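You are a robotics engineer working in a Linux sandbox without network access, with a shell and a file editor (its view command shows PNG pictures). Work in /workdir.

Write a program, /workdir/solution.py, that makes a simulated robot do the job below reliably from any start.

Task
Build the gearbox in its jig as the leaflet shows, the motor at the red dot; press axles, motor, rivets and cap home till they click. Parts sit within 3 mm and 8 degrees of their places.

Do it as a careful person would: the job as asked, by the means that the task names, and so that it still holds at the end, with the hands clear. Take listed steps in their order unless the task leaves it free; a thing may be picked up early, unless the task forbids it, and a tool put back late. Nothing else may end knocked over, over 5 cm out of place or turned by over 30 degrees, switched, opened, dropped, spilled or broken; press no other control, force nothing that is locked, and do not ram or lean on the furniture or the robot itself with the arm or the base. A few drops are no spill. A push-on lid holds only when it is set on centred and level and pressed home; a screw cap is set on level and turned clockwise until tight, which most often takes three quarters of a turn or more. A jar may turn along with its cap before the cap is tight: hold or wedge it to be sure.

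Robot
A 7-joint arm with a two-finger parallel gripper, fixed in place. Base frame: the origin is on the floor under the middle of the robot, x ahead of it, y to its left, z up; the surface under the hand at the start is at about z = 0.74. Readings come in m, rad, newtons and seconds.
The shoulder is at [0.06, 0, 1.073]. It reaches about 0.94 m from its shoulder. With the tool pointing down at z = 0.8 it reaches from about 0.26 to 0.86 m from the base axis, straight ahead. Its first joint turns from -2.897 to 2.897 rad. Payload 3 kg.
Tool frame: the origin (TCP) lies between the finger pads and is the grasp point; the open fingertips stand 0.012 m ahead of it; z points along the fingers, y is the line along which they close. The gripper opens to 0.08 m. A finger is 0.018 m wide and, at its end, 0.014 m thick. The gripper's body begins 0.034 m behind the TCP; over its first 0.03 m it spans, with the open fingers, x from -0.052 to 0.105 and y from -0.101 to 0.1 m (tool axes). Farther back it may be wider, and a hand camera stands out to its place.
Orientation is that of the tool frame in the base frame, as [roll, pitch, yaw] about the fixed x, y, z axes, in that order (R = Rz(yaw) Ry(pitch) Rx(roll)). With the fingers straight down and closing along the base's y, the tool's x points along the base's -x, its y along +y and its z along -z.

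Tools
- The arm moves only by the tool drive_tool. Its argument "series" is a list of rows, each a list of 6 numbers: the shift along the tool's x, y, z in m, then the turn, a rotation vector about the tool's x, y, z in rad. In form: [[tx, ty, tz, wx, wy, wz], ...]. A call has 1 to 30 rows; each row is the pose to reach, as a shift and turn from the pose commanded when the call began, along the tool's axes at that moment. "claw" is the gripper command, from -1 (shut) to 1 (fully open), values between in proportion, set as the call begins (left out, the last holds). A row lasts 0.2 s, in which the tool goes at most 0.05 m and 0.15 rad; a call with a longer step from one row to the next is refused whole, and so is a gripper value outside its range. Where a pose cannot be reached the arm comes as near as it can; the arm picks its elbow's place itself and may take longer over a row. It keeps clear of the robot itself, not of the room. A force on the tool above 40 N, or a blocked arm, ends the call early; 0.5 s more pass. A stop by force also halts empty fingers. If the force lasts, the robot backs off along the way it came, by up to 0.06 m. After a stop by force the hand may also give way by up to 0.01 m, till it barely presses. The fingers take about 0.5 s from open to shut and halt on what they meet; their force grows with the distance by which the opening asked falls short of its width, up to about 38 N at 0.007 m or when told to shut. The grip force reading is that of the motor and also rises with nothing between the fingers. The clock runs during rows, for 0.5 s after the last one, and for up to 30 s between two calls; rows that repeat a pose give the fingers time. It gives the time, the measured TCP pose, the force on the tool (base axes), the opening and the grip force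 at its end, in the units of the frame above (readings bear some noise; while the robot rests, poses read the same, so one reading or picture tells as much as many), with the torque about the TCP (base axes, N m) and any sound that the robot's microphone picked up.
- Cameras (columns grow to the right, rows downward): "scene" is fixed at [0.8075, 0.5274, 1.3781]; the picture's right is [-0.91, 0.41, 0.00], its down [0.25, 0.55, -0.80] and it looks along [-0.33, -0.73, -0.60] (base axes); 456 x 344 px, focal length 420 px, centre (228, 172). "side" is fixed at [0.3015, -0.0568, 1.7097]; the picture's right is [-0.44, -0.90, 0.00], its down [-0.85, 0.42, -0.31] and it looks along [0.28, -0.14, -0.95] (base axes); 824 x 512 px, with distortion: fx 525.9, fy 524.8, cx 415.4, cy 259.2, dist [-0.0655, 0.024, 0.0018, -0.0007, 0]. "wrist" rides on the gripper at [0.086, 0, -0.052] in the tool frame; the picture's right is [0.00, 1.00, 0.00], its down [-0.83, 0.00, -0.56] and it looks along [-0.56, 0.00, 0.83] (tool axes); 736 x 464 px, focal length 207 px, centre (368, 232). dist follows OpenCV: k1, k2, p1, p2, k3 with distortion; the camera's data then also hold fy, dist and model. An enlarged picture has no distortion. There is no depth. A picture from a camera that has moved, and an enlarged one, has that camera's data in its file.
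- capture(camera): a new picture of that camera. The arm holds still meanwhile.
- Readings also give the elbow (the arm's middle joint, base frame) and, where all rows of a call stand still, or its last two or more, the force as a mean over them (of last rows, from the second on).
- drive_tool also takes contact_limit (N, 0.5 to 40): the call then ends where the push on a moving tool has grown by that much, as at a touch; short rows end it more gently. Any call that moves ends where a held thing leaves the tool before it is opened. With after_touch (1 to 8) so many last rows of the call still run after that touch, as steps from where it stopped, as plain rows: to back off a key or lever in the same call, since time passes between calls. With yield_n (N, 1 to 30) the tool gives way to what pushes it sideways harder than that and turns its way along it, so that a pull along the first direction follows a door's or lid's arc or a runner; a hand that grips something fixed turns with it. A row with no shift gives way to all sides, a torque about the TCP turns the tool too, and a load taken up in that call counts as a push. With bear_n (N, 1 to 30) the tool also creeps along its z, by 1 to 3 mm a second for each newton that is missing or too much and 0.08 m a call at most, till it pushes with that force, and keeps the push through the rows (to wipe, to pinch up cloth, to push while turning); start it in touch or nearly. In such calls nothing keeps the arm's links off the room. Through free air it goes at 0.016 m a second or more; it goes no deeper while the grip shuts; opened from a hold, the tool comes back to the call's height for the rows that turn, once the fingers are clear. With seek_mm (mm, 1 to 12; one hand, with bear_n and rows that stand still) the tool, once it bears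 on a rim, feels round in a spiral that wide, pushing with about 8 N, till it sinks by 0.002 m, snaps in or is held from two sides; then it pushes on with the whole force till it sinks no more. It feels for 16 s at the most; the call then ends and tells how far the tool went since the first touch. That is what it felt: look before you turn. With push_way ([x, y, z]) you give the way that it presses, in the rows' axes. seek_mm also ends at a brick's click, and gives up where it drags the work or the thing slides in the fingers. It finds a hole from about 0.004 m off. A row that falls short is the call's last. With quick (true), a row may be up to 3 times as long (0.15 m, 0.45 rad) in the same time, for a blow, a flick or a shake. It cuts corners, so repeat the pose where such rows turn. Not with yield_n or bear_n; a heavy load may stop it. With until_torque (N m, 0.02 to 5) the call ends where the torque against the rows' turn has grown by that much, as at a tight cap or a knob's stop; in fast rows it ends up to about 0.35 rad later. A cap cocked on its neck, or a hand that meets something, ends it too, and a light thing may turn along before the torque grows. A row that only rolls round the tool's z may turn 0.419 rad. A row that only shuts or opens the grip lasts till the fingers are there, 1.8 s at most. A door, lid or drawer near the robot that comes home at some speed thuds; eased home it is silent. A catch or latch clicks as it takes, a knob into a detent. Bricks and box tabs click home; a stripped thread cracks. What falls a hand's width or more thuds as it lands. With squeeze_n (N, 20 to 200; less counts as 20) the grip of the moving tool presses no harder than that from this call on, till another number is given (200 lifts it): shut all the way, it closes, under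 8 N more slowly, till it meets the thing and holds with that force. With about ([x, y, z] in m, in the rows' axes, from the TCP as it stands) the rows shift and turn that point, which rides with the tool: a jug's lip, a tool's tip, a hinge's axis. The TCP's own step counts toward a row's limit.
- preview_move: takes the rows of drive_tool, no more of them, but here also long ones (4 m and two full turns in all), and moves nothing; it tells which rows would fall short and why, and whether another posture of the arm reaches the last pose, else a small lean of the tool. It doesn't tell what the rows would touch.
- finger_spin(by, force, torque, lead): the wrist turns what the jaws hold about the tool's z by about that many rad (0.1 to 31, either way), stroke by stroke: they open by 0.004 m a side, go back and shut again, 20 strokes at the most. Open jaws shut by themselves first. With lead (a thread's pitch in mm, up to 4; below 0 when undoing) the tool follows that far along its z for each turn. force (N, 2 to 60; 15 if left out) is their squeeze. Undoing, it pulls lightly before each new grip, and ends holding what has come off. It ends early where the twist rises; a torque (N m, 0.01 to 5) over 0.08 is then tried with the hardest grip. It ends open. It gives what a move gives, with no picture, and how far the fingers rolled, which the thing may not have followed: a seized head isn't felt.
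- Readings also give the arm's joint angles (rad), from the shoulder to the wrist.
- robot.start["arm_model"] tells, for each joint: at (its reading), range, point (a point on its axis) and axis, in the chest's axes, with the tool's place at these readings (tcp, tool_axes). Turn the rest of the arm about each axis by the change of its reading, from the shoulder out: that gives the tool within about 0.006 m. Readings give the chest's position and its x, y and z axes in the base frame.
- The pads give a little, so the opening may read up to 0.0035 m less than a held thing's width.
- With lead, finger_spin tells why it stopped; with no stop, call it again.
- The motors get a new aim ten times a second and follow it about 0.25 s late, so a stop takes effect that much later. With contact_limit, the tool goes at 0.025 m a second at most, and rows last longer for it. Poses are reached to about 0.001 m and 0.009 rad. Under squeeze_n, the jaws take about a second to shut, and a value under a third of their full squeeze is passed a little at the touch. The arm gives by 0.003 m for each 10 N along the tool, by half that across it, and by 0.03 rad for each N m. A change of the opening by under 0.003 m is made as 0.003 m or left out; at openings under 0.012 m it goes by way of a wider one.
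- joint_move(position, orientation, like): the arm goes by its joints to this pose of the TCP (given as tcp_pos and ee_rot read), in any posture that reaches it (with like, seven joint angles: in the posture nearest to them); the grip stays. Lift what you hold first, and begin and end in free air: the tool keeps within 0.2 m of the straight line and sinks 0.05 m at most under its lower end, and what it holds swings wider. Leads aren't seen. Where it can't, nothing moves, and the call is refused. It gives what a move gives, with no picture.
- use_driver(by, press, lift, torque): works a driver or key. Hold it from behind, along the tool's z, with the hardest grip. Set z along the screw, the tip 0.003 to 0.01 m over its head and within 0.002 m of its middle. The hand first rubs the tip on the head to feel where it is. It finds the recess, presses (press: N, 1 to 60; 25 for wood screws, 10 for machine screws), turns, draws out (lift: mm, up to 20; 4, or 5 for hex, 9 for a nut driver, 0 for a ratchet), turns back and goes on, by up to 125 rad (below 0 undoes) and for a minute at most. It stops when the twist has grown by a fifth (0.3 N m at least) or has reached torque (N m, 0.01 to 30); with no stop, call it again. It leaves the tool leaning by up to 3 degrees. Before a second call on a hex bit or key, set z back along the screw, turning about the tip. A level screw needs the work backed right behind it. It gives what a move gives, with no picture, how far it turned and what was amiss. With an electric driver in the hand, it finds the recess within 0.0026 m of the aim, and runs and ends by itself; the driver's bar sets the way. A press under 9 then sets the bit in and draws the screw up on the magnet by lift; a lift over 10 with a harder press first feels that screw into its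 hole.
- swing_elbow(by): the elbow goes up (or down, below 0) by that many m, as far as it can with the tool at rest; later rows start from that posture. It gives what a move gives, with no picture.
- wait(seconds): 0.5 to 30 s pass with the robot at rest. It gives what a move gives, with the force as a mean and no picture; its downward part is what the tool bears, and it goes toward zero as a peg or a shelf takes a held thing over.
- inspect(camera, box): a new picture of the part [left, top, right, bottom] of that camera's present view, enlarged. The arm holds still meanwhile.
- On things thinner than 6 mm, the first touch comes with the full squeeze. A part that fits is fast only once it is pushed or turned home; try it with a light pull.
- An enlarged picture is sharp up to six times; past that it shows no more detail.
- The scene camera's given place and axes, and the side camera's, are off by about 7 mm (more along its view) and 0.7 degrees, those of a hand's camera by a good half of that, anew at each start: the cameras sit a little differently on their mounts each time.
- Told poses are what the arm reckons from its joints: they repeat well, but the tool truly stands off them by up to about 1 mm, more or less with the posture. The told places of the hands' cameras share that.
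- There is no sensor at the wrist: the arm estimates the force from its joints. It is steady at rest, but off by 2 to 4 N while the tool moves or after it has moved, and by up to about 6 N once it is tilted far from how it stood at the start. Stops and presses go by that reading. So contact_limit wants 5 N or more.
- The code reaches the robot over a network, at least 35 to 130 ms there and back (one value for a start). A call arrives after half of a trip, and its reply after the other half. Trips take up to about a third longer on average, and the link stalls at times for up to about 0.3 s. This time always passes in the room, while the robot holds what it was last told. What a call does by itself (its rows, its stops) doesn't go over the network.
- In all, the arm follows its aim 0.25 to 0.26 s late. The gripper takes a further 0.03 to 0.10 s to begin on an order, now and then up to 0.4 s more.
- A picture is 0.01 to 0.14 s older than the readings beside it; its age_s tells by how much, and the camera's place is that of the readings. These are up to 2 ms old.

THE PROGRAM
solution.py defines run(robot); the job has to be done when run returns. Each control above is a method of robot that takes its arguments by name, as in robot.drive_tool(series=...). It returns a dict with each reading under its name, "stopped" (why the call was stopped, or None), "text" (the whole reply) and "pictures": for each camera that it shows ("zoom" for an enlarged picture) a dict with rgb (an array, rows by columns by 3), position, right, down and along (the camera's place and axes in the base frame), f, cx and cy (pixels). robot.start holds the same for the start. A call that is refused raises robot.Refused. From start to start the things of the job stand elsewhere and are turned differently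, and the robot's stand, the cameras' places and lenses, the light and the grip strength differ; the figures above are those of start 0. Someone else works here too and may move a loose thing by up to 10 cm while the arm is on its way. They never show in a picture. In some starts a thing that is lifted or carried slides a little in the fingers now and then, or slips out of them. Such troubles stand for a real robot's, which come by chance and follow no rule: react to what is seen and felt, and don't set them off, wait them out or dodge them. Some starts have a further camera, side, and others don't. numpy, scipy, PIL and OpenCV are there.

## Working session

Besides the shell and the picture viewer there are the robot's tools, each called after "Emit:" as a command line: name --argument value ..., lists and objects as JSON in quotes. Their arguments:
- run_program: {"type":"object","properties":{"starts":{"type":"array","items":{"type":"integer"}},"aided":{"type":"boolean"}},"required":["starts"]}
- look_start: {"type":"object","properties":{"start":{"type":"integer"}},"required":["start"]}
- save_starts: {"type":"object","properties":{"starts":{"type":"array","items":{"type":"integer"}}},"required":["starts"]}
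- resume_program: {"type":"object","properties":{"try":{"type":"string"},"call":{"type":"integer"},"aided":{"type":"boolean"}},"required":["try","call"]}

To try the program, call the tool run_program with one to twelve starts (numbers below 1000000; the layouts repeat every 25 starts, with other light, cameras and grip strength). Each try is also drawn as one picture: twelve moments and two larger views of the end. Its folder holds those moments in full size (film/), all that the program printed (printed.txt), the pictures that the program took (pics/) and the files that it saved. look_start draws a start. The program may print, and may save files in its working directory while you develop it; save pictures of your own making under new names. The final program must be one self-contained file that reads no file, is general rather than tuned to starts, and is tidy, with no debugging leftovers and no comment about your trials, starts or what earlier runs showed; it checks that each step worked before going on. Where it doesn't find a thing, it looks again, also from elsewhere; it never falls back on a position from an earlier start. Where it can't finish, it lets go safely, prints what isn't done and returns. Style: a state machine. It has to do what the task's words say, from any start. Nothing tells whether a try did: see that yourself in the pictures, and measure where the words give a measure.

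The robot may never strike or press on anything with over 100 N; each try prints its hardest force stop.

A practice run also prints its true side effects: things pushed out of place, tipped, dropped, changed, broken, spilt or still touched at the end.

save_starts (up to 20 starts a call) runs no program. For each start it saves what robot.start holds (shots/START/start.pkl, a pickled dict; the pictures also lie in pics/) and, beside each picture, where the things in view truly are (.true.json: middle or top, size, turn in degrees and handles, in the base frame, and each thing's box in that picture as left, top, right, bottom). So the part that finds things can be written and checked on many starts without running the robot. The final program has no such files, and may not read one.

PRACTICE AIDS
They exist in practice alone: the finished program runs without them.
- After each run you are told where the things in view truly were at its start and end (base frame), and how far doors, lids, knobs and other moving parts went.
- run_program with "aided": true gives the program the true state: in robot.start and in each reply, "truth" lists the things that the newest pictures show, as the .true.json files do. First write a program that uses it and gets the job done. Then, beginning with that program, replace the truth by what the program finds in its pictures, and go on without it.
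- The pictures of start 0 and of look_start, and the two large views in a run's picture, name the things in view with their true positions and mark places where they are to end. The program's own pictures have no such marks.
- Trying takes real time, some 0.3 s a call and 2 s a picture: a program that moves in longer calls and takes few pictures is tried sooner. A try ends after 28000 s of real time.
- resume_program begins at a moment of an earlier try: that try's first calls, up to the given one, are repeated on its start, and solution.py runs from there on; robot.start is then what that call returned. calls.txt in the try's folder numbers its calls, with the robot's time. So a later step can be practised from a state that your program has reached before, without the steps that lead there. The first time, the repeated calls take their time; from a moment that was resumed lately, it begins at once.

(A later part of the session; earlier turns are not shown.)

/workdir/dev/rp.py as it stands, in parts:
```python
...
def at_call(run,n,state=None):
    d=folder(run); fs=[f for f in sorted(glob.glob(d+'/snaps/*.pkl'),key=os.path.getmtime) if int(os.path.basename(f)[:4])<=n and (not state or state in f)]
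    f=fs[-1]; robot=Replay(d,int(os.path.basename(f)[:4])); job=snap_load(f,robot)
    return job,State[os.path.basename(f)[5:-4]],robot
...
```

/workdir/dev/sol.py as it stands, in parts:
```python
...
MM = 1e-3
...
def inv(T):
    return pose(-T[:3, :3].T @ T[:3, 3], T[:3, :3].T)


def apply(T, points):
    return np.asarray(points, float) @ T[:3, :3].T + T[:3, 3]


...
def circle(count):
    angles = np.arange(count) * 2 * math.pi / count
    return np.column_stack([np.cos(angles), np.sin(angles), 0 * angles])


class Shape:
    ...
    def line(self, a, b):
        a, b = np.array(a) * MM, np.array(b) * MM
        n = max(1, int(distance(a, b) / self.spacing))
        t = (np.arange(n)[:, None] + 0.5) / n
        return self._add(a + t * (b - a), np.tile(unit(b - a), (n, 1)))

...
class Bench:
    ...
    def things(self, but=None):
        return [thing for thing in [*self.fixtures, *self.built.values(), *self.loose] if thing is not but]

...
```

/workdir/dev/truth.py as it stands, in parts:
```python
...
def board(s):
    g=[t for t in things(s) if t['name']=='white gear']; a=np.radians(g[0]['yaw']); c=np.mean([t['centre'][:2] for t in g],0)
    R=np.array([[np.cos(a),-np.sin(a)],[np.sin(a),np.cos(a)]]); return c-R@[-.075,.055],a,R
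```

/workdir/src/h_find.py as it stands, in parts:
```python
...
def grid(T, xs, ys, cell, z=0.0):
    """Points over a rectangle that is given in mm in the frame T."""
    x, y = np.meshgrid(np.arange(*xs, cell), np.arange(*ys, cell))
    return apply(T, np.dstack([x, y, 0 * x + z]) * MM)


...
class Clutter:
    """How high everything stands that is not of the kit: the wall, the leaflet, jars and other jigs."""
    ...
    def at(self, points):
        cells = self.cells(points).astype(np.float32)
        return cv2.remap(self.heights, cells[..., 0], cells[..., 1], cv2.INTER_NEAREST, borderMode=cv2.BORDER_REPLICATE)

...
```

View /workdir/m.png

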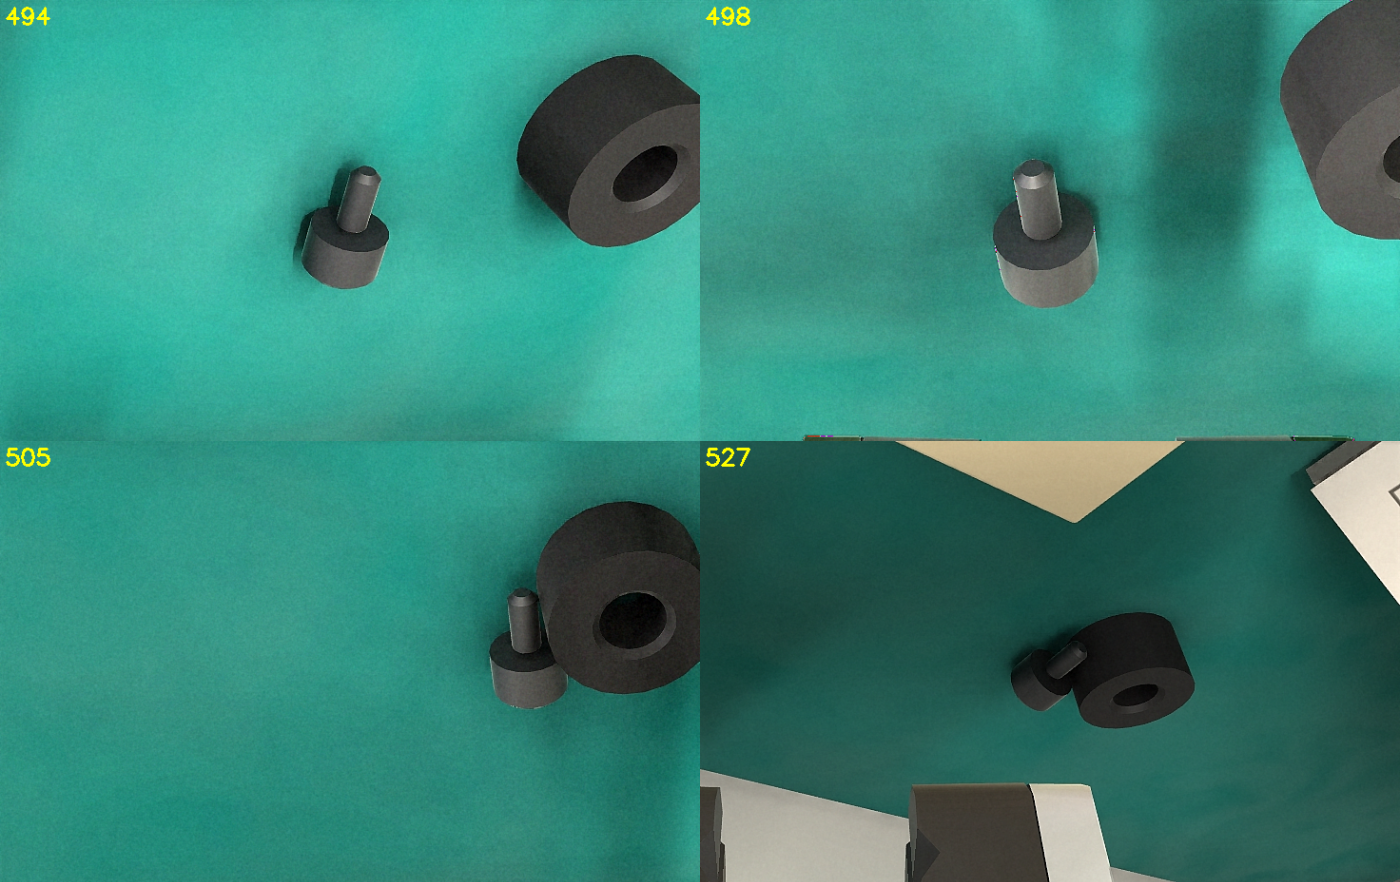

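```bash
cd /workdir && ls shots/19/pics shots/7/pics; python - <<'E'
import cv2,glob,numpy as np
ims=[]
for s in (19,7):
    for f in sorted(glob.glob(f'shots/{s}/pics/*.png')):
        if 'wrist' in f: continue
        im=cv2.imread(f); g=min(3,200/np.percentile(im,97)); im=np.uint8(np.clip(im*g,0,255))
        ims.append(cv2.resize(im,(800,int(im.shape[0]*800/im.shape[1])),interpolation=cv2.INTER_CUBIC))
h=max(i.shape[0] for i in ims); ims=[np.pad(i,((0,h-i.shape[0]),(0,0),(0,0))) for i in ims]
while len(ims)%2: ims.append(0*ims[0])
cv2.imwrite('m.png',np.vstack([np.hstack(ims[i:i+2]) for i in range(0,len(ims),2)]))
E
cat dev/t52.py; cat src/h_find.py | sed -n '/^class Clutter/,$p'
```

```text
shots/19/pics:
000_scene.json
000_scene.png
000_scene.true.json
000_side.json
000_side.png
000_side.true.json
000_wrist.json
000_wrist.png
000_wrist.true.json

shots/7/pics:
000_scene.json
000_scene.png
000_scene.true.json
000_side.json
000_side.png
000_side.true.json
000_wrist.json
000_wrist.png
000_wrist.true.json
from t50 import *
job7,st,robot=at_call('021_start7',570,'PLAN'); b=job7.bench; b.clutter=Clutter(job7.views,b.board.pose,b.things(),16); p=job7.part
B=b.board.pose; mid=apply(inv(B),p.middle); L=32*DEG
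def clear(P):
    wall=255-P[...,0]; d=(116-P[...,1])*math.cos(L)+P[...,2]*math.sin(L); e=P[...,0]-138
    leaf=np.where((d>0)&(e>0),np.hypot(d,e),np.maximum(d,e)); return np.minimum(wall,leaf).min(-1)
site=b.site(p.middle,p,reach=100)
for op in (0,):
  for ang in (-60,-90,-120,-150,-180):
    d=direction(ang*DEG); F=finger_points(op,op); pts=np.vstack([BODY,F]); rows=[];A=[]
    for yaw,slant,lean in itertools.product(range(0,360,5),range(-25,26,5),range(-50,51,5)):
        R=tool_axes(yaw*DEG)@rot(EY*lean*DEG)@rot(EX*slant*DEG); P=F@R.T; z0=MM-P[:,2].min(); low=P[P[:,2]+z0<5*MM]; c=low.mean(0); under=P[P[:,2]+z0<10*MM]
        place=mid-c-d*(((under-c)@d).max()+7*MM); place[2]=z0
        if ((BODY@R[2]).min()+place[2]>3*MM): A.append(pose(place,R)); rows.append((yaw,slant,lean))
    A=np.array(A); q,room,_=b.joints.solve(B@A); ok=np.where(room>0.06)[0]
    t=np.concatenate([clear(carried(A[c],pts)/MM) for c in np.array_split(ok,20)])
    print(ang,[(rows[ok[i]],round(float(room[ok[i]]),2),round(float(t[i])),round(float(site.far.room(carried((B@A[ok[i]])[None],BODY))[0][0])/MM)) for i in np.argsort(-t)[:6]])
class Clutter:
    """How high everything stands that is not of the kit: the wall, the leaflet, jars and other jigs."""
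    CELL = 4

    def __init__(self, views, board, things, least):
        """What is narrower than least (mm) and not known is left out: it may be a part."""
        self.board = board
        points = grid(board, *FIELD, self.CELL)
        y = apply(inv(board), points)[..., 1] / MM
        blocks = [block for thing in things for block in thing.blocks]
        mats = [cv2.medianBlur(view.mask("mat"), 3) for view in views]
        ground = [mat + view.covered(blocks, 4) > 0 for mat, view in zip(mats, views)]
        blocked = cv2.morphologyEx(np.uint8(shares(views, ground, points) < 0.15), cv2.MORPH_OPEN, disc(2))
        blocked *= cv2.dilate(cv2.morphologyEx(blocked, cv2.MORPH_OPEN, disc(least / self.CELL / 2)), disc(6))
        heights = blocked * 120.0
        for z in range(114, 0, -6):
            heights[(blocked > 0) & (shares(views, ground, points + EZ * z * MM) > 0.15)] = z
        whole = cv2.morphologyEx(blocked, cv2.MORPH_CLOSE, disc(3))
        broad = cv2.dilate(cv2.morphologyEx(whole, cv2.MORPH_OPEN, disc(11)), disc(6)) * blocked
        leaning = np.cumsum(broad * (y > -100), axis=0) * self.CELL / math.tan(LEAFLET_LEAN)
        heights = np.where(broad, np.where(y > 85, np.minimum(leaning + 4, 400), 20), heights)
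        outline = np.zeros_like(blocked)
        fill_hull(outline, np.argwhere(cv2.erode(np.uint8(shares(views, mats, points) > 0.6), disc(2)))[:, ::-1])
        nearest = ndimage.distance_transform_edt(1 - outline, return_distances=False, return_indices=True)
        rows, columns = np.indices(outline.shape) - nearest
        wall = broad * (columns > np.maximum(0.5 * np.abs(rows), 1))
        heights[cv2.morphologyEx(wall, cv2.MORPH_OPEN, disc(3)) > 0] = 400
        self.heights = (heights * MM).astype(np.float32)

    def cells(self, points):
        return (apply(inv(self.board), points)[..., :2] / MM - (FIELD[0][0], FIELD[1][0])) / self.CELL

    def at(self, points):
        cells = self.cells(points).astype(np.float32)
        return cv2.remap(self.heights, cells[..., 0], cells[..., 1], cv2.INTER_NEAREST, borderMode=cv2.BORDER_REPLICATE)

    def near(self, point):
        return self.at(point + circle(12)[None] * 12 * MM).any()

    def mark(self, view):
        """Tells a view which of its pixels show clutter, where a part is unlikely."""
        pixels = np.dstack(np.meshgrid(*[np.arange(1.5, size, 4) for size in view.size]))
        hit = sum(self.at(view.on_level(pixels, self.board[2, 3] + z)) > z for z in np.arange(0, 50, 8) * MM)
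        view.weight = 1 - 0.65 * np.float32(cv2.resize(cv2.dilate(np.uint8(hit), disc(2)), view.size) > 0)
        return view


# ---------------------------------------------------------------- finding small parts

PATCH = 96


def evidence(view, colours, others, centre=None):
    """1 where a view shows the colours and -1 where not; 0 where other things explain either."""
    alike, before = [], []
    for thing in others:
        for block, shown in zip(thing.blocks, thing.kind.shape.colours):
            if set(shown) & set(colours):
                alike.append(block)
            if centre is not None and block[:, 2].max() > centre[2] - 3 * MM and \
                    np.linalg.norm((block - view.eye)[:, :2], axis=1).min() < distance(centre[:2], view.eye[:2]):
                before.append(block)
    hand = [apply(T, block) for shape, T in view.hand if shape is FINGER for block in shape.blocks]
    mask = view.mask(*colours)
    return mask * view.weight * ~view.covered(alike + hand, 2) - (1 - mask) * ~view.covered(before + hand)


class Patch:
    """A small square of a view round a place, in which poses of a part are scored by its colours and edges."""

    def __init__(self, view, kind, centre, reach, others):
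        self.view, self.kind, self.centre = view, kind, centre
        self.cell = (2 * (kind.radius + reach) + 6 * MM) / PATCH
        self.scale = (centre - view.eye) @ view.pose[:3, 2] / (view.f * self.cell)
        self.origin = view.project(centre) - PATCH / 2 / self.scale
        self.paints = sorted(set(kind.shape.colours) - {MIRROR}) + [MIRROR]
        layers = []
        for colours in self.paints[:-1]:
            shown = self.cut(evidence(view, colours, others, centre))
            layers += [shown, np.maximum(shown, 0)]
        level = np.log(self.cut(view.light, cv2.BORDER_REPLICATE) + 0.004)
        dx, dy = (cv2.Sobel(level, -1, *order) / 8 for order in ((1, 0), (0, 1)))
        power = (dx ** 2 + dy ** 2).sum(2)
        weight = 1 / (power + 0.002 + 4 * np.percentile(power, 30))
        layers += [cv2.GaussianBlur(part.sum(2) * weight, (0, 0), 0.8) for part in (dx ** 2 - dy ** 2, 2 * dx * dy)]
        self.layers = np.array(layers, np.float32)
        self.spectra = fft.rfft2(self.layers)

    def cut(self, image, border=cv2.BORDER_CONSTANT):
        if self.scale < 0.7:
            image = cv2.blur(image, (2 * int(0.5 / self.scale) + 1,) * 2)
        warp = np.column_stack([np.eye(2), -self.origin]) * self.scale
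        return cv2.warpAffine(image, warp, (PATCH, PATCH), borderMode=border)

    def pixels(self, points):
        return (self.view.project(points) - self.origin) * self.scale

    def kernels(self, T):
        shape = self.kind.shape
        drawn = np.zeros((PATCH, PATCH), np.uint8)
        blocks = [(apply(T, block), colours) for block, colours in zip(shape.blocks, shape.colours)]
        for block, colours in sorted(blocks, key=lambda b: -distance(b[0].mean(0), self.view.eye)):
            fill_hull(drawn, self.pixels(block), 1 + self.paints.index(colours))
        if self.kind.glint and abs(T[2, 2]) < 0.75:
            x, half, *ends = self.kind.glint
            streak = [at(pose(T[:3, 3], frame_along(T[:3, 2], EZ)), x, side * half, z) for side in SIDES for z in ends]
            fill_hull(drawn, self.pixels(streak), 1 + self.paints.index(("pale",)))
        weights = np.array([(drawn == i).sum() for i in range(1, len(self.paints))]) ** 0.5
        kernels = []
        for i, weight in enumerate(weights):
            inside = (drawn == i + 1).astype(np.uint8)
            rim = (cv2.dilate(inside, disc(3 * MM / self.cell)) - inside) * (drawn != len(self.paints))
            share = weight / max(weights.sum(), 1)
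            kernels += [inside * share / max(inside.sum(), 1), rim * -0.8 * share / max(rim.sum(), 1)]
        _, pixels, normals = seen_edges(self.view, shape, T, hand=False)
        cells = np.round((pixels - self.origin) * self.scale).astype(int).clip(0, PATCH - 1) @ (1, PATCH)
        for part in (normals[:, 0] ** 2 - normals[:, 1] ** 2, 2 * normals[:, 0] * normals[:, 1]):
            kernels.append(np.bincount(cells, part, PATCH ** 2).reshape(PATCH, PATCH) / (len(cells) + 1))
        return np.array(kernels, np.float32)

    def colour_score(self, T):
        return float((self.kernels(T) * self.layers)[:-2].sum())

    def shifts(self, points):
        """For places of the part's middle, the indices into what scores() gives."""
        return np.round(self.pixels(points) - PATCH / 2).astype(int) % PATCH @ (1, PATCH)

    def scores(self, T):
        return fft.irfft2((self.spectra * fft.rfft2(self.kernels(T)).conj()).sum(0), (PATCH, PATCH)).ravel()


def attitudes(kind, leaning):
    """Turns in which a part may rest, each with a penalty for being unusual."""
    for tilt in np.arange(0, 91 if kind.flips or kind.shelf and not leaning else 181, 22.5 if leaning else 90):
        count = max(round((16 if tilt != 90 else 48 if kind is AXLE else 24) * math.sin(tilt * DEG)), 1 if kind.round else 12)
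        rolls = (0, 30, 90, 150) if leaning and not kind.round and 0 < tilt < 180 else (0,)
        for turn, roll in itertools.product(np.arange(count) * 2 * math.pi / count, rolls):
            if turn < math.pi or not (kind.flips and tilt == 90):
                yield rot(EZ * turn) @ rot(EY * tilt * DEG) @ rot(EZ * roll * DEG), 0.04 * ((tilt % 90 != 0) + (roll != 0) + (tilt > 100))


def about_middle(kind, middle, R):
    return pose(middle - R[:, 2] * kind.height / 2 * MM, R)


def neighbours(kind, T):
    """Poses near to one, which a fit may have taken for it."""
    middle, axes = at(T, z=kind.height / 2), frame_along(T[:3, 2], -EZ)
    for side, axis in itertools.product(SIDES, axes.T):
        yield moved(T, side * axis * 2.5 * MM)
    turns = [axes[:, 0] * 15, axes[:, 1] * 20] + [axes[:, 2] * roll for roll in (18, 40, 80) if not kind.round]
    for side, turn in itertools.product(SIDES, turns):
        yield about_middle(kind, middle, rot(side * turn * DEG) @ T[:3, :3])


def identify(kind, centre, views, others, floor, expected=None, close=True):
    """How a small part rests near a place: a score up to 1, and its pose."""
    reach = 12 * MM + 0.4 * kind.radius if close else 6 * MM + 0.7 * kind.radius
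    others = [thing for thing in others if thing.kind.length or thing.kind is BOARD or thing.kind is JIG
              or distance(thing.middle, centre) < 0.1]
    patches = [Patch(view, kind, centre, reach, others) for view in views]
    steps = np.arange(-reach, reach, patches[0].cell * 1.5)
    places = centre + np.stack(np.meshgrid(steps, steps, steps), -1).reshape(-1, 3)
    places = places[np.linalg.norm(places - centre, axis=1) < reach]
    shifts = [patch.shifts(places) for patch in patches]
    guesses = []
    for R, penalty in attitudes(kind, close):
        T = about_middle(kind, centre, R)
        score = sum(patch.scores(T)[index] for patch, index in zip(patches, shifts)) / len(patches) - penalty
        score -= places[:, 2] < centre[2] + floor - apply(T, kind.shape.corners)[:, 2].min() - 3 * MM
        guesses.append((score.max(), about_middle(kind, places[score.argmax()], R)))
    guesses.sort(key=lambda guess: -guess[0])
    if not close:
        return guesses[0][0] / 1.6, guesses[0][1]
    starts = [] if expected is None else [expected]
    for _, T in guesses:
        if all(angle_between(T[:3, 2], other[:3, 2]) > 20 * DEG or other is expected for other in starts):
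            starts.append(T)
    solids = [thing.solid for thing in others]

    def fitted(T, lean=12.0, bonus=0.0):
        T, met = fit_pose(views, kind, T, (2, 2, 2, lean, lean, 12), (1.2, 0.8, 0.5, 0.35, 0.25), solids)
        return 0.6 * met + 0.4 * np.mean([patch.colour_score(T) for patch in patches]) + bonus, T

    best, before = max(map(fitted, starts[:4]), key=first), 0.0
    if best[0] < 0.75:
        best = max(best, *map(fitted, starts[4:10]), key=first)
    while max(before + 0.015, 0.3) < best[0] < 0.75:
        before, best = best[0], max(best, *map(fitted, neighbours(kind, best[1])), key=first)
    plumb = settled(kind, best[1], 15)
    return max(best, fitted(plumb, 0.01, 0.02), key=first) if abs(plumb[2, 2]) > 0.9999 else best


def likely_places(kind, views, board, others, levels, count):
    """The places where the views agree best on a part's colours."""
    colours = kind.shape.colours[0]
    masks = [evidence(view, colours, others).clip(0) for view in views]
    pinions = [evidence(view, kind.shape.colours[-1], others).clip(0) for view in views if kind is MOTOR]
    size = {AXLE: 1.5, GEAR: 12, OUTPUT: 12}.get(kind, 0.3 * min(kind.width, kind.height))
    maps = []
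    for z in levels:
        share = shares(views, masks, grid(board, *FIELD, 1.5, z))
        score = cv2.GaussianBlur(share ** 2, (0, 0), size / 1.5) - 0.8 * cv2.GaussianBlur(share, (0, 0), kind.radius / MM)
        if pinions:
            brass = shares(views, pinions, grid(board, *FIELD, 1.5, z))
            score = np.maximum(score, cv2.GaussianBlur(brass ** 2, (0, 0), 1.5) - cv2.GaussianBlur(brass, (0, 0), 8))
        maps.append(score)
    best, level = np.max(maps, 0), np.argmax(maps, 0)
    for _ in range(count):
        row, column = np.unravel_index(best.argmax(), best.shape)
        if best[row, column] < 0.05:
            return
        yield at(board, FIELD[0][0] + 1.5 * column, FIELD[1][0] + 1.5 * row, levels[level[row, column]])
        cv2.circle(best, (int(column), int(row)), round(kind.radius / MM / 1.5) + 1, 0, -1)


def nearest_views(views, point, count):
    shown = [view for view in views if view.holds(view.project(point), 15)]
    return sorted(shown, key=lambda view: distance(view.eye, point))[:count]


def find_parts(kind, count, views, board, others, levels, doubted):
    """The likeliest parts of a small kind in views of the whole field, best first; doubted places count for less."""
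    found = []
    for place in likely_places(kind, views, board, others, levels, 2 * count + 8):
        near = nearest_views(views, place, 3)
        if near:
            score, T = identify(kind, place, near, others, board[2, 3], close=False)
            middle = at(T, z=kind.height / 2)
            doubts = (len(near) < 2) + sum(distance(middle, other) < kind.radius + 4 * MM for other in doubted)
            covered = any(other.kind.width and other.hides(middle[None], middle + EZ)[0] for other in others)
            axis = apply(T, np.outer(np.linspace(0, kind.height * MM, 7), EZ))[None]
            weight = np.mean([sample(view.weight, view.project(axis)) for view in near])
            if score > 0.15 and not covered:
                found.append(Thing(kind, T, min(score, 0.99) * weight * 0.55 ** doubts))
    chosen = []
    for part in sorted(found, key=lambda part: -part.score):
        if all(distance(part.middle, other.middle) > 1.1 * kind.radius for other in chosen):
            chosen.append(part)
    return chosen
```

View /workdir/m.png

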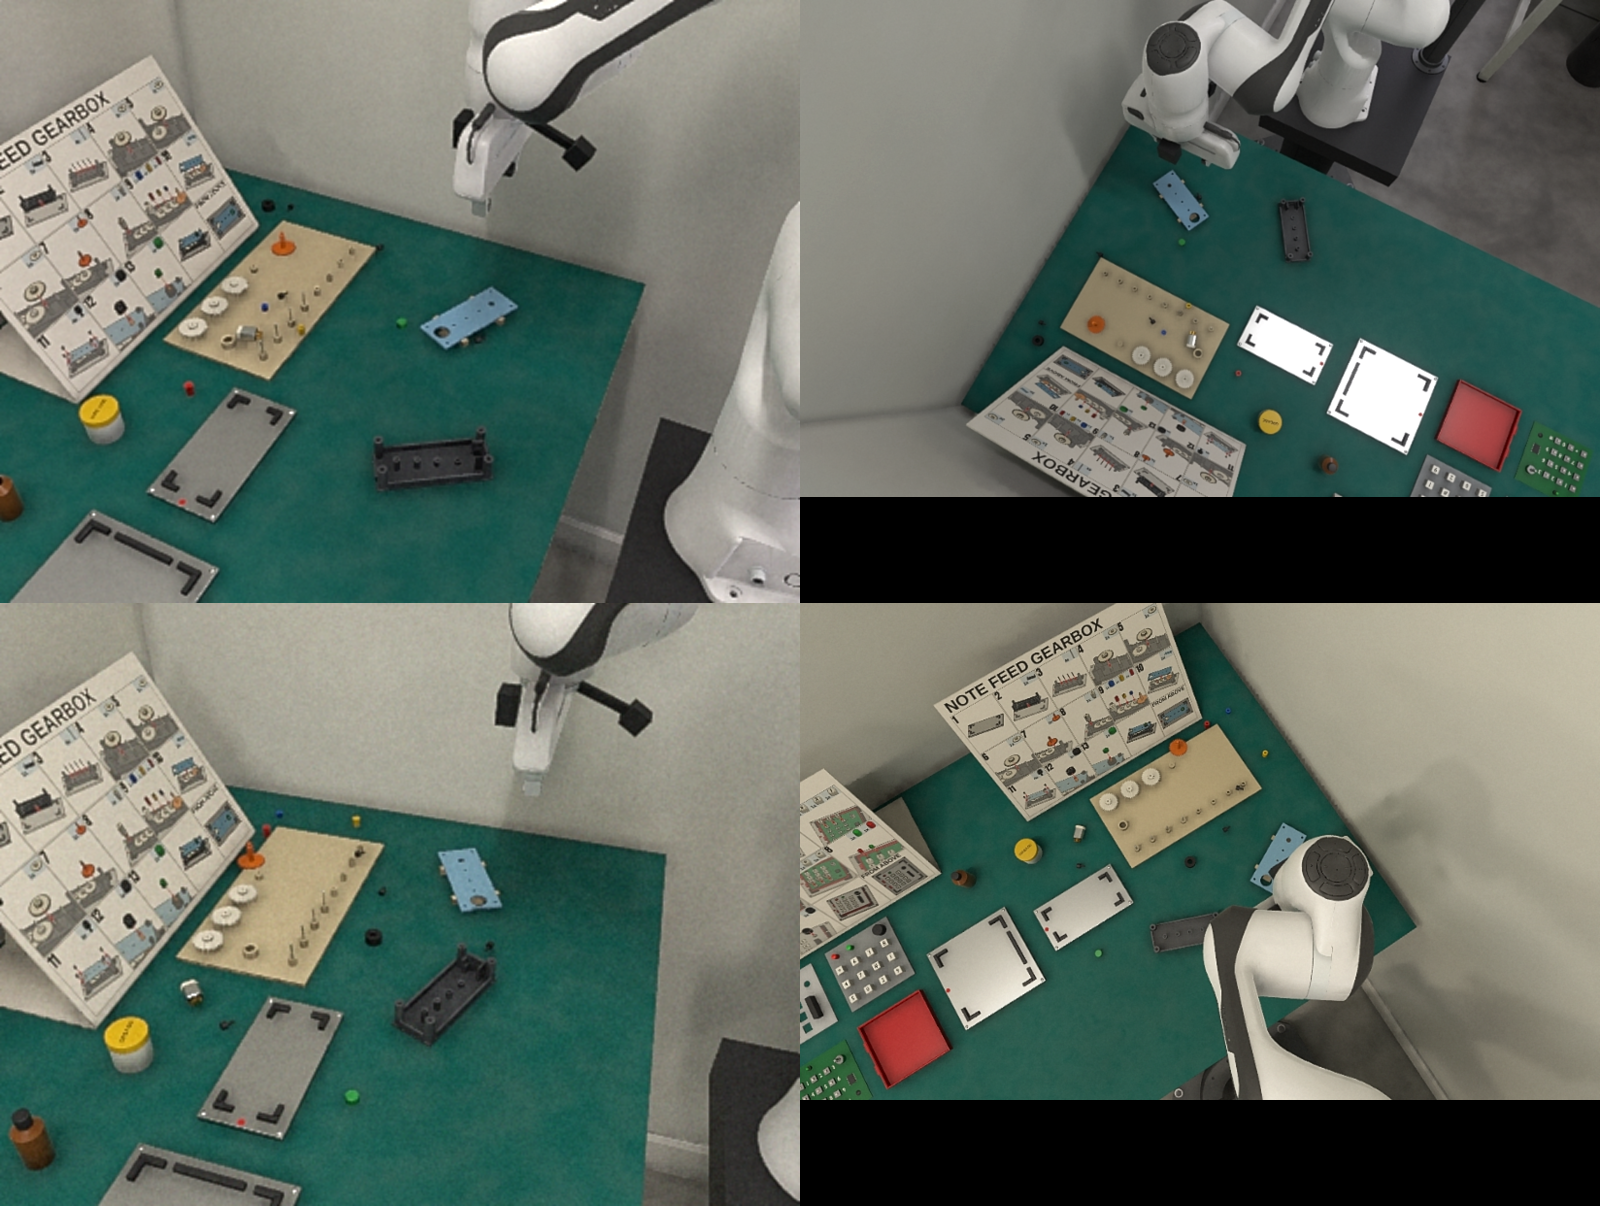

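```bash
cd /workdir/dev && cat rp.py | head -70; cat t47.py; cat t50.py | head -30; cat ../src/d_view.py | sed -n 1,206p
```

```text
"offline replay: job,state,robot = at_call('015_start0', n) loads the last snapshot at or before call n"
from mt import *
import sol,glob,os,time,truth
from sol import _LOG,snap_load,traced
class Replay:
    class Refused(Exception): pass
    def __init__(s,d,n):
        s.d,s.n,s.t=d,n,0; s.log=pickle.load(open(d+'/log.pkl','rb'))
        ks=[k for k in sorted(s.log) if s.log[k][0]=='inspect']; fs=sorted(glob.glob(d+'/pics/*_zoom.png'),key=lambda f:int(os.path.basename(f).split('_')[0])); s.files=dict(zip(ks[::-1],fs[::-1])) if len(fs)>len(ks) else dict(zip(ks,fs))
        if os.path.exists(d+'/start.pkl'): s.start=pickle.load(open(d+'/start.pkl','rb'))
    def reply(s,n):
        name,kw,r=s.log[n]; r=dict(r)
        if r.get('pictures'): r['pictures']={c:{**p,'rgb':cv2.imread(s.files[n])[:,:,::-1].copy()} for c,p in r['pictures'].items()}
        return name,r
    def __getattr__(s,name):
        def call(**kw):
            while True:
                s.n+=1; nm,r=s.reply(s.n)
                if nm==name: s.t=r.get('time',s.t); return r
                if name=='drive_tool':
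                    s.n-=1; return s.reply(max(k for k in s.log if k<=s.n and s.log[k][0]==name))[1]
        return call
def folder(run): return sorted(glob.glob(f'/workdir/runs/*{run}'))[-1]
def at_call(run,n,state=None):
    d=folder(run); fs=[f for f in sorted(glob.glob(d+'/snaps/*.pkl'),key=os.path.getmtime) if int(os.path.basename(f)[:4])<=n and (not state or state in f)]
    f=fs[-1]; robot=Replay(d,int(os.path.basename(f)[:4])); job=snap_load(f,robot)
    return job,State[os.path.basename(f)[5:-4]],robot
def view_at(job,robot,n):
    "the picture of call n with the job's calibration"
    job.arm.reading=robot.reply(max(k for k in robot.log if k<=n and robot.log[k][0]=='drive_tool'))[1]
    v=job.eyes.adopt(View(robot.reply(n)[1]['pictures']['zoom']))
    return job.bench.clutter.mark(v) if job.bench else v
def pics_after(robot,n,count): return [k for k in sorted(robot.log) if k>n and robot.log[k][0]=='inspect'][:count]
def show_log():
    print('\n'.join(_LOG)); _LOG.clear()
"clutter maps of surveys"
from t30 import *
ims=[]
for r in sys.argv[1:]:
    job,vs=survey(r); b=job.bench
    c=Clutter(vs,b.board.pose,b.things(),16)
    im=cv2.applyColorMap(np.uint8(np.clip(c.heights/0.15,0,1)*255),cv2.COLORMAP_JET)
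    for p in b.loose: cv2.circle(im,tuple(int(x) for x in c.cells(p.middle)),1,(255,255,255),-1)
    im=cv2.resize(im[::-1],None,fx=2,fy=2,interpolation=0); cv2.putText(im,r,(5,380),0,.5,(255,255,255)); ims.append(im)
tile(ims,3,w=460)
from rp import *
def show(job,p):
    b=job.bench; t=time.time(); m=b.plan(p,job.step,Counter())
    if not m: print(p.kind.name,None,round(time.time()-t)); return
    put=m.spot@inv(m.part)@m.tool; c=inv(m.tool)@m.part
    print(p.kind.name,f't{tilt_of(p.pose)/DEG:.0f}',m.goal.name if m.goal else 'rake',f'cost {m.cost:.1f} w {m.width:.1f} rough {m.rough} tilt {tilt_of(m.tool@UPSIDE_DOWN)/DEG:.0f}->{tilt_of(put@UPSIDE_DOWN)/DEG:.0f} slant {np.arcsin(m.tool[2,1])/DEG:.0f} spot t{tilt_of(m.spot)/DEG:.0f} low {(apply(m.spot,p.kind.shape.corners)[:,2].min()-b.floor)/MM:.1f} mid',at(c,z=p.kind.height/2)/MM,f'{time.time()-t:.0f}s')
    return m
if __name__=='__main__':
    job,st,robot=at_call('021_start7',570,'PLAN'); b=job.bench; b.clutter=Clutter(job.views,b.board.pose,b.things(),16); show(job,job.part)
    job,st,robot=at_call('021_start9',575,'PLAN'); show(job,job.part)
    b=job.bench; spot=at(b.board.pose,-100,-250); b.loose.remove(job.part)
    for kind,tilt in ((GEAR,180),(GEAR,165),(OUTPUT,117),(OUTPUT,180),(SLEEVES[0],90),(SLEEVES[2],90),(CAP,180),(CAP,90),(ROLLER,90),(MOTOR,180),(MOTOR,90),(AXLE,90),(RIVET,90)):
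      for yaw in (20,110):
        T=about_middle(kind,spot,rot(EZ*yaw*DEG)@rot(EY*tilt*DEG)); T[2,3]+=b.floor-apply(T,kind.shape.corners)[:,2].min(); p=Thing(kind,T); b.loose.append(p)
        job.step=next(s for s in STEPS if s.kind is kind); keep=b.built; b.built={s:keep.get(s) or Thing(s.kind,b.seat(s)) for s in STEPS[:STEPS.index(job.step)]}
        show(job,p); b.loose.remove(p); b.built=keep
# ---------------------------------------------------------------- pictures and model fitting

# The usual ln(red / green), ln(blue / green) and brightness of each colour, then how widely each varies.
COLOURS = (
    ("mat", -0.83, -0.10, 65, 0.22, 0.13, 0.55),
    ("mat", -0.42, -0.10, 75, 0.13, 0.08, 0.40),
    ("beige", 0.11, -0.26, 130, 0.07, 0.08, 0.42),
    ("beige", 0.15, -0.32, 55, 0.08, 0.09, 0.35),
    ("pale", 0.02, -0.08, 160, 0.07, 0.07, 0.40),
    ("dark", 0.0, -0.03, 38, 0.15, 0.11, 0.42),
    ("sky", -0.27, 0.11, 144, 0.08, 0.07, 0.35),
    ("orange", 0.73, -1.15, 170, 0.17, 0.35, 0.50),
    ("red", 1.15, -0.10, 150, 0.35, 0.17, 0.50),
    ("yellow", 0.18, -1.35, 165, 0.09, 0.35, 0.45),
    ("brass", 0.25, -0.75, 140, 0.08, 0.20, 0.50),
    ("blue", -0.55, 0.59, 130, 0.20, 0.18, 0.50),
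    ("green", -0.88, -0.68, 95, 0.25, 0.16, 0.45))
BOARD_RGB = (160, 144, 113)


def chroma(rgb):
    """Logarithms of red and of blue over green, and the brightness."""
    logs = np.log(rgb.astype(np.float32) + 4)
    return logs[..., 0] - logs[..., 1], logs[..., 2] - logs[..., 1], rgb.max(-1)


def fill_hull(image, pixels, value=1):
    outline = cv2.convexHull(np.round(np.clip(pixels, -1e4, 1e4) * 16).astype(np.int32))
    cv2.fillConvexPoly(image, outline, value, shift=4)


def disc(radius):
    return cv2.getStructuringElement(cv2.MORPH_ELLIPSE, (2 * round(radius) + 1,) * 2)


class View:
    """One picture with the camera that took it."""

    def __init__(self, picture):
        self.rgb = picture["rgb"]
        self.size = self.rgb.shape[1::-1]
        self.f = picture["f"]
        self.centre = np.array([picture["cx"], picture["cy"]]) - 0.5
        axes = np.column_stack([picture["right"], picture["down"], picture["along"]])
        self.told = pose(picture["position"], Rotation.from_matrix(axes).as_matrix())
        self.pose = self.told
        self.hand = []
        self.gains = np.ones(3, np.float32)
        self.weight = np.float32(1)     # how much each pixel counts in the search for parts

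    @cached_property
    def light(self):
        return cv2.GaussianBlur((self.rgb.astype(np.float32) / 255) ** 2.2, (0, 0), 0.7)

    @cached_property
    def labels(self):
        red, blue, bright = chroma(cv2.GaussianBlur(self.rgb.astype(np.float32), (0, 0), 0.9) * self.gains)
        level = np.log(bright + 1)
        return np.argmin([((red - r) / dr) ** 2 + ((blue - b) / db) ** 2 + ((level - math.log(v)) / dv) ** 2
                          + 2 * math.log(dr * db * dv) for _, r, b, v, dr, db, dv in COLOURS], 0).astype(np.uint8)

    def mask(self, *colours):
        return np.array([row[0] in colours for row in COLOURS], np.float32)[self.labels]

    def covered(self, blocks, grow=1):
        """Which pixels some convex blocks cover."""
        image = np.zeros(self.size[::-1], np.uint8)
        for block in blocks:
            if ((block - self.eye) @ self.pose[:3, 2]).min() > 5 * MM:
                fill_hull(image, self.project(block))
        return cv2.dilate(image, disc(grow)) > 0

    @property
    def eye(self):
        return self.pose[:3, 3]

    def pixels(self, in_camera):
        return self.f * in_camera[..., :2] / np.maximum(in_camera[..., 2:], 1e-4) + self.centre

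    def project(self, points):
        return self.pixels(apply(inv(self.pose), points))

    def rays(self, pixels):
        flat = (np.asarray(pixels, float) - self.centre) / self.f
        return np.concatenate([flat, np.ones_like(flat[..., :1])], -1) @ self.pose[:3, :3].T

    def on_level(self, pixels, z):
        rays = self.rays(pixels)
        return self.eye + rays * ((z - self.eye[2]) / np.minimum(rays[..., 2:], -1e-3))

    def holds(self, pixels, margin=2):
        return ((pixels > margin) & (pixels < np.array(self.size) - 1 - margin)).all(-1)

    def unchanged(self, earlier, z):
        """Which pixels look as they did in an earlier view from the same place."""
        pixels = np.dstack(np.meshgrid(*map(np.arange, self.size)))
        then = sample(earlier.light, earlier.project(self.on_level(pixels, z)))
        then *= np.median(self.light[::4, ::4] / (then[::4, ::4] + 1e-4), axis=(0, 1))
        least, most = cv2.erode(then, disc(2)) / 1.25 - 0.004, cv2.dilate(then, disc(2)) * 1.25 + 0.004
        return cv2.erode(np.uint8(((self.light > least) & (self.light < most)).all(-1)), disc(1)) > 0


def sample(image, pixels):
    pixels = np.ascontiguousarray(pixels, np.float32)
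    return cv2.remap(image, pixels[..., 0], pixels[..., 1], cv2.INTER_LINEAR, borderMode=cv2.BORDER_REPLICATE)


def seen_edges(view, shape, T, others=(), camera=None, hand=True):
    """The edge points of a shape at T that a view shows, with their pixels and their normals there."""
    camera = view.pose if camera is None else camera
    eye = apply(inv(T), camera[:3, 3])
    points, tangents = shape.edges(eye)
    to_camera = inv(camera) @ T
    pixels = view.pixels(apply(to_camera, points))
    keep = view.holds(pixels, 4) & ~shape.hides(points, eye)
    for other, place in itertools.chain(view.hand if hand else (), others):
        relative = inv(place) @ T
        keep[keep] = ~other.hides(apply(relative, points[keep]), apply(relative, eye), 0.2 * MM)
    points, pixels = points[keep], pixels[keep]
    along = view.pixels(apply(to_camera, points + 1e-4 * tangents[keep])) - pixels
    length = np.linalg.norm(along, axis=1)
    keep = length > 0.25 * 1e-4 * view.f / np.linalg.norm(eye - points, axis=1)
    return points[keep], pixels[keep], (along / length[:, None])[keep][:, ::-1] * (1, -1)


def edge_peaks(view, pixels, normals, reach, count=4):
    """The strongest edges along each normal: their offsets in pixels, and their strengths from 0 to 1."""
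    step = max(0.5, reach / 24)
    offsets = np.arange(-math.ceil(reach / step) - 2, math.ceil(reach / step) + 3) * step
    line = pixels[:, None] + offsets[None, :, None] * normals[:, None]
    across = (normals[:, ::-1] * (1, -1))[:, None]
    colour = sum(sample(view.light, line + side * across) for side in (-2, -1, 0, 1, 2)) / 5
    colour = cv2.GaussianBlur(colour, (5, 1), 0.9)
    change = np.linalg.norm(colour[:, 2:] - colour[:, :-2], axis=2) / min(step, 1.0)
    level = colour[:, 1:-1].mean(2) + 1e-4
    relative = change / (2.2 * (level + 0.08 * level ** 0.55))
    left, middle, right = change[:, :-2], change[:, 1:-1], change[:, 2:]
    height = np.where((middle >= left) & (middle > right), relative[:, 1:-1], 0)
    best = np.argsort(-height, axis=1)[:, :count]
    left, middle, right, height = (np.take_along_axis(a, best, 1) for a in (left, middle, right, height))
    shift = 0.5 * (left - right) / np.minimum(left - 2 * middle + right, -1e-6)
    floor = 0.035 + 1.5 * np.percentile(relative, 25)
    strength = height ** 3 / (height ** 3 + floor ** 3) * (0.7 + 0.3 * height / (height.max(1, keepdims=True) + 1e-6))
    return offsets[best + 2] + np.clip(shift, -1, 1) * step, strength


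def fit_edges(scene, start, spread, widths):
    """Fits parameters so that model edges meet picture edges.

    scene(x) lists (view, shape, pose, others, camera pose); start and spread are the prior; widths are
    the search widths in mm, round by round. Returns the parameters and the share of edges that were met.
    """
    x = np.array(start, float)
    spread = np.asarray(spread, float)
    met = 0.0
    for width in widths:
        items = scene(x)
        probes = [scene(x + 1e-5 * e) for e in np.eye(len(x))]
        groups = []
        for k, (view, shape, T, others, camera) in enumerate(items):
            points, pixels, normals = seen_edges(view, shape, T, others, camera)
            if len(points) < 4:
                continue
            scale = view.f * MM / np.median(apply(inv(camera) @ T, points)[:, 2])
            sigma = max(width * scale, 1.0)
            slopes = [((view.pixels(apply(inv(p[k][4]) @ p[k][2], points)) - pixels) * normals).sum(1) / 1e-5
                      for p in probes]
            groups.append((np.column_stack(slopes), *edge_peaks(view, pixels, normals, 2.5 * sigma),
                           np.full(len(points), sigma)))
        if not groups:
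            return x, 0.0
        J, peaks, strength, sigma = (np.concatenate(g) for g in zip(*groups))
        step = np.zeros(len(x))
        for _ in range(4):
            miss = peaks - (J @ step)[:, None]
            likely = strength * np.exp(-0.5 * (miss / sigma[:, None]) ** 2)
            weights = likely / (likely.sum(1, keepdims=True) + 0.25)
            total = weights.sum(1) / sigma ** 2
            A = J.T @ (J * total[:, None]) + np.diag(spread ** -2.0)
            b = J.T @ ((weights * peaks).sum(1) / sigma ** 2) + (start - x) / spread ** 2
            step = np.linalg.solve(A, b)
        x = x + step
        met = float(likely.max(1).mean())
    return x, met


def fit_pose(views, kind, T, spread, widths, others=(), axes=np.eye(3)):
    """Fits a thing's pose; spread is the prior in mm and degrees, along and about the axes.

    How large a thing looks tells its distance only to a hundredth, so a lone camera may move along its view.
    A gear's teeth are fitted too, but how they stand is no part of its pose.
    """
    centre = at(T, z=kind.height / 2)
    spread = np.r_[np.array(spread[:3]) * MM, np.array(spread[3:]) * DEG,
                   0.01 if len(views) == 1 else 1e-6, 5 * DEG if kind.toothed else 1e-6]

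    def placed(x):
        return pose(centre + axes @ x[:3], rot(axes @ x[3:6])) @ moved(T, -centre)

    def scene(x):
        return [(v, kind.toothed or kind.shape, placed(x) @ flat_pose(0, 0, 0, x[7]), others,
                 moved(v.pose, x[6] * (centre - v.eye))) for v in views]

    x, met = max((fit_edges(scene, np.r_[np.zeros(7), phase * DEG], spread, widths)
                  for phase in np.arange(0, max(kind.pitch, 1), 3.34)), key=second)
    return placed(x), met
```

```bash
cd /workdir/dev && cat > t54.py <<'E'
"corner clutter maps"
from rp import *
ims=[]
for run,n in (('023_start19',530),('021_start7',570)):
    job,st,robot=at_call(run,n,'PLAN'); b=job.bench; B=b.board.pose
    for views in (job.first_views,job.views):
        c=Clutter(views,B,b.things(),16)
        pts=grid(B,(60,320),(0,300),0.75)
        h=c.at(pts); im=cv2.applyColorMap(np.uint8(np.clip(h/0.3,0,1)*255),cv2.COLORMAP_JET)
        for p in b.loose:
            x,y,_=apply(inv(B),p.middle)/MM; cv2.circle(im,(int((x-60)/.75),int(y/.75)),6,(255,255,255),-1)
        for x in range(100,320,50): cv2.line(im,(int((x-60)/.75),0),(int((x-60)/.75),400),(128,128,128))
        for y in range(0,300,50): cv2.line(im,(0,int(y/.75)),(400,int(y/.75)),(128,128,128))
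        ims.append(im[::-1])
    v=job.first_views[4]; ims.append(cv2.resize(np.uint8(np.clip(v.rgb[:,:,::-1]*1.5,0,255)),(634,400)))
    print(run,apply(inv(B),b.joints.shoulder)/MM,[ (p.kind.name,apply(inv(B),p.middle)/MM) for p in b.loose])
h=400; rows=[np.hstack([i[:h] for i in ims[k:k+3]]) for k in (0,3)]; cv2.imwrite('/workdir/m.png',np.vstack(rows))
E
python t54.py; sed -n 1,75p ../src/h_find.py
```

```text
023_start19 [-127.304 -660.976  333.14 ] [('roller', array([182.102, 129.997,   5.368])), ('cap', array([  16.252, -194.752,    5.472])), ('rivet', array([188.069, 117.354,   4.906]))]
021_start7 [-227.446 -660.968  333.763] [('plate', array([ 101.057, -224.504,   10.997])), ('roller', array([ -50.924, -136.961,    6.135])), ('cap', array([-294.972, -194.028,    6.025])), ('blue sleeve', array([192.019,  96.121,   4.509])), ('rivet', array([  48.423, -117.433,    5.322])), ('rivet', array([ -25.832, -279.43 ,    4.573])), ('rivet', array([116.694, -60.417,  10.051])), ('rivet', array([-238.823,  -26.678,    5.322]))]


# ---------------------------------------------------------------- finding large things

TABLE = 0.74
FIELD = (-560, 360), (-520, 260)        # the part of the bench that is searched, in mm from the board


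def grid(T, xs, ys, cell, z=0.0):
    """Points over a rectangle that is given in mm in the frame T."""
    x, y = np.meshgrid(np.arange(*xs, cell), np.arange(*ys, cell))
    return apply(T, np.dstack([x, y, 0 * x + z]) * MM)


def shares(views, masks, points):
    """In what share of the views that show them the points lie in the masks."""
    total, count = 0.0, 0.01
    for view, mask in zip(views, masks):
        pixels = view.project(points)
        shown = view.holds(pixels)
        total, count = total + shown * sample(mask.astype(np.float32), pixels), count + shown
    return (total / count).astype(np.float32)


def best_rectangle(inside, around, halves, cell, step):
    """Where a rectangle best fills one map and is framed by another: score, row and column, angle."""
    reach = int((math.hypot(*halves) + 30) / cell)
    x, y = np.meshgrid(*[np.arange(-reach, reach + 1) * cell] * 2)
    best = (-np.inf,)
    for angle in np.arange(0, 180, step) * DEG:
        outside = np.maximum(np.abs(x * math.cos(angle) + y * math.sin(angle)) - halves[0],
                             np.abs(y * math.cos(angle) - x * math.sin(angle)) - halves[1])
        score = sum(cv2.filter2D(values, -1, (kernel / kernel.sum()).astype(np.float32), borderType=cv2.BORDER_CONSTANT)
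                    for values, kernel in ((inside, outside < 0), (around, (outside > 0) & (outside < 20))))
        best = max(best, (float(score.max()), np.unravel_index(score.argmax(), score.shape), angle))
    return best


def spot_board(views, frame, xs, ys, cell, step):
    """The beige board on its green mat, with its y pointing away from the robot: a score up to 2 and a pose."""
    points = grid(frame, xs, ys, cell, 4)
    colours = [chroma(view.rgb) for view in views]
    beige = shares(views, [(r > -0.03) & (r < 0.3) & (b > -0.5) & (b < -0.12) & (v > 60) for r, b, v in colours], points)
    mat = shares(views, [(r < -0.45) & (b > -0.35) & (b < 0.15) for r, b, _ in colours], points)
    score, index, angle = best_rectangle(1.2 * beige, 0.8 * (mat - beige), (155, 85), cell, step)
    x, y, _ = points[index]
    angle += heading(frame)
    return score, flat_pose(x, y, TABLE, angle + math.pi * (np.cross(direction(angle), (x, y, 0))[2] < 0))


def spot_slab(kind, views, board, others):
    """The jig, the case or the plate: the share of its edges that were met, and its pose."""
    level, rise = {JIG: (8, 0), CASE: (8, 0), PLATE: (12, 9)}[kind]
    points = grid(board, *FIELD, 3, level)
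    inside = shares(views, [evidence(view, kind.shape.colours[0], others).clip(0) for view in views], points)
    _, index, angle = best_rectangle(inside, -inside, kind.shape.corners.max(0)[:2] / MM, 3, 4)
    fits = []
    for turn in (0, math.pi):
        T = flat_pose(*points[index][:2], board[2, 3] + rise * MM, heading(board) + angle + turn)
        T, _ = fit_pose(views, kind, T, (6, 6, 6, 0.01, 0.01, 5), (4, 2.5, 1.5))
        lean = 0.01 if kind is JIG else 3
        T, met = fit_pose(views, kind, T, (2, 2, 2, lean, lean, 2), (1.5, 1, 0.6, 0.4))
        dot = shares(views, [view.mask("red") for view in views], at(T, *RED_DOT)[None, None]).item() if kind is JIG else 0
        fits.append((met + dot, met, T))
    return max(fits, key=first)[1:]


class Clutter:
    """How high everything stands that is not of the kit: the wall, the leaflet, jars and other jigs."""
    CELL = 4

    def __init__(self, views, board, things, least):
        """What is narrower than least (mm) and not known is left out: it may be a part."""
        self.board = board
        points = grid(board, *FIELD, self.CELL)
```

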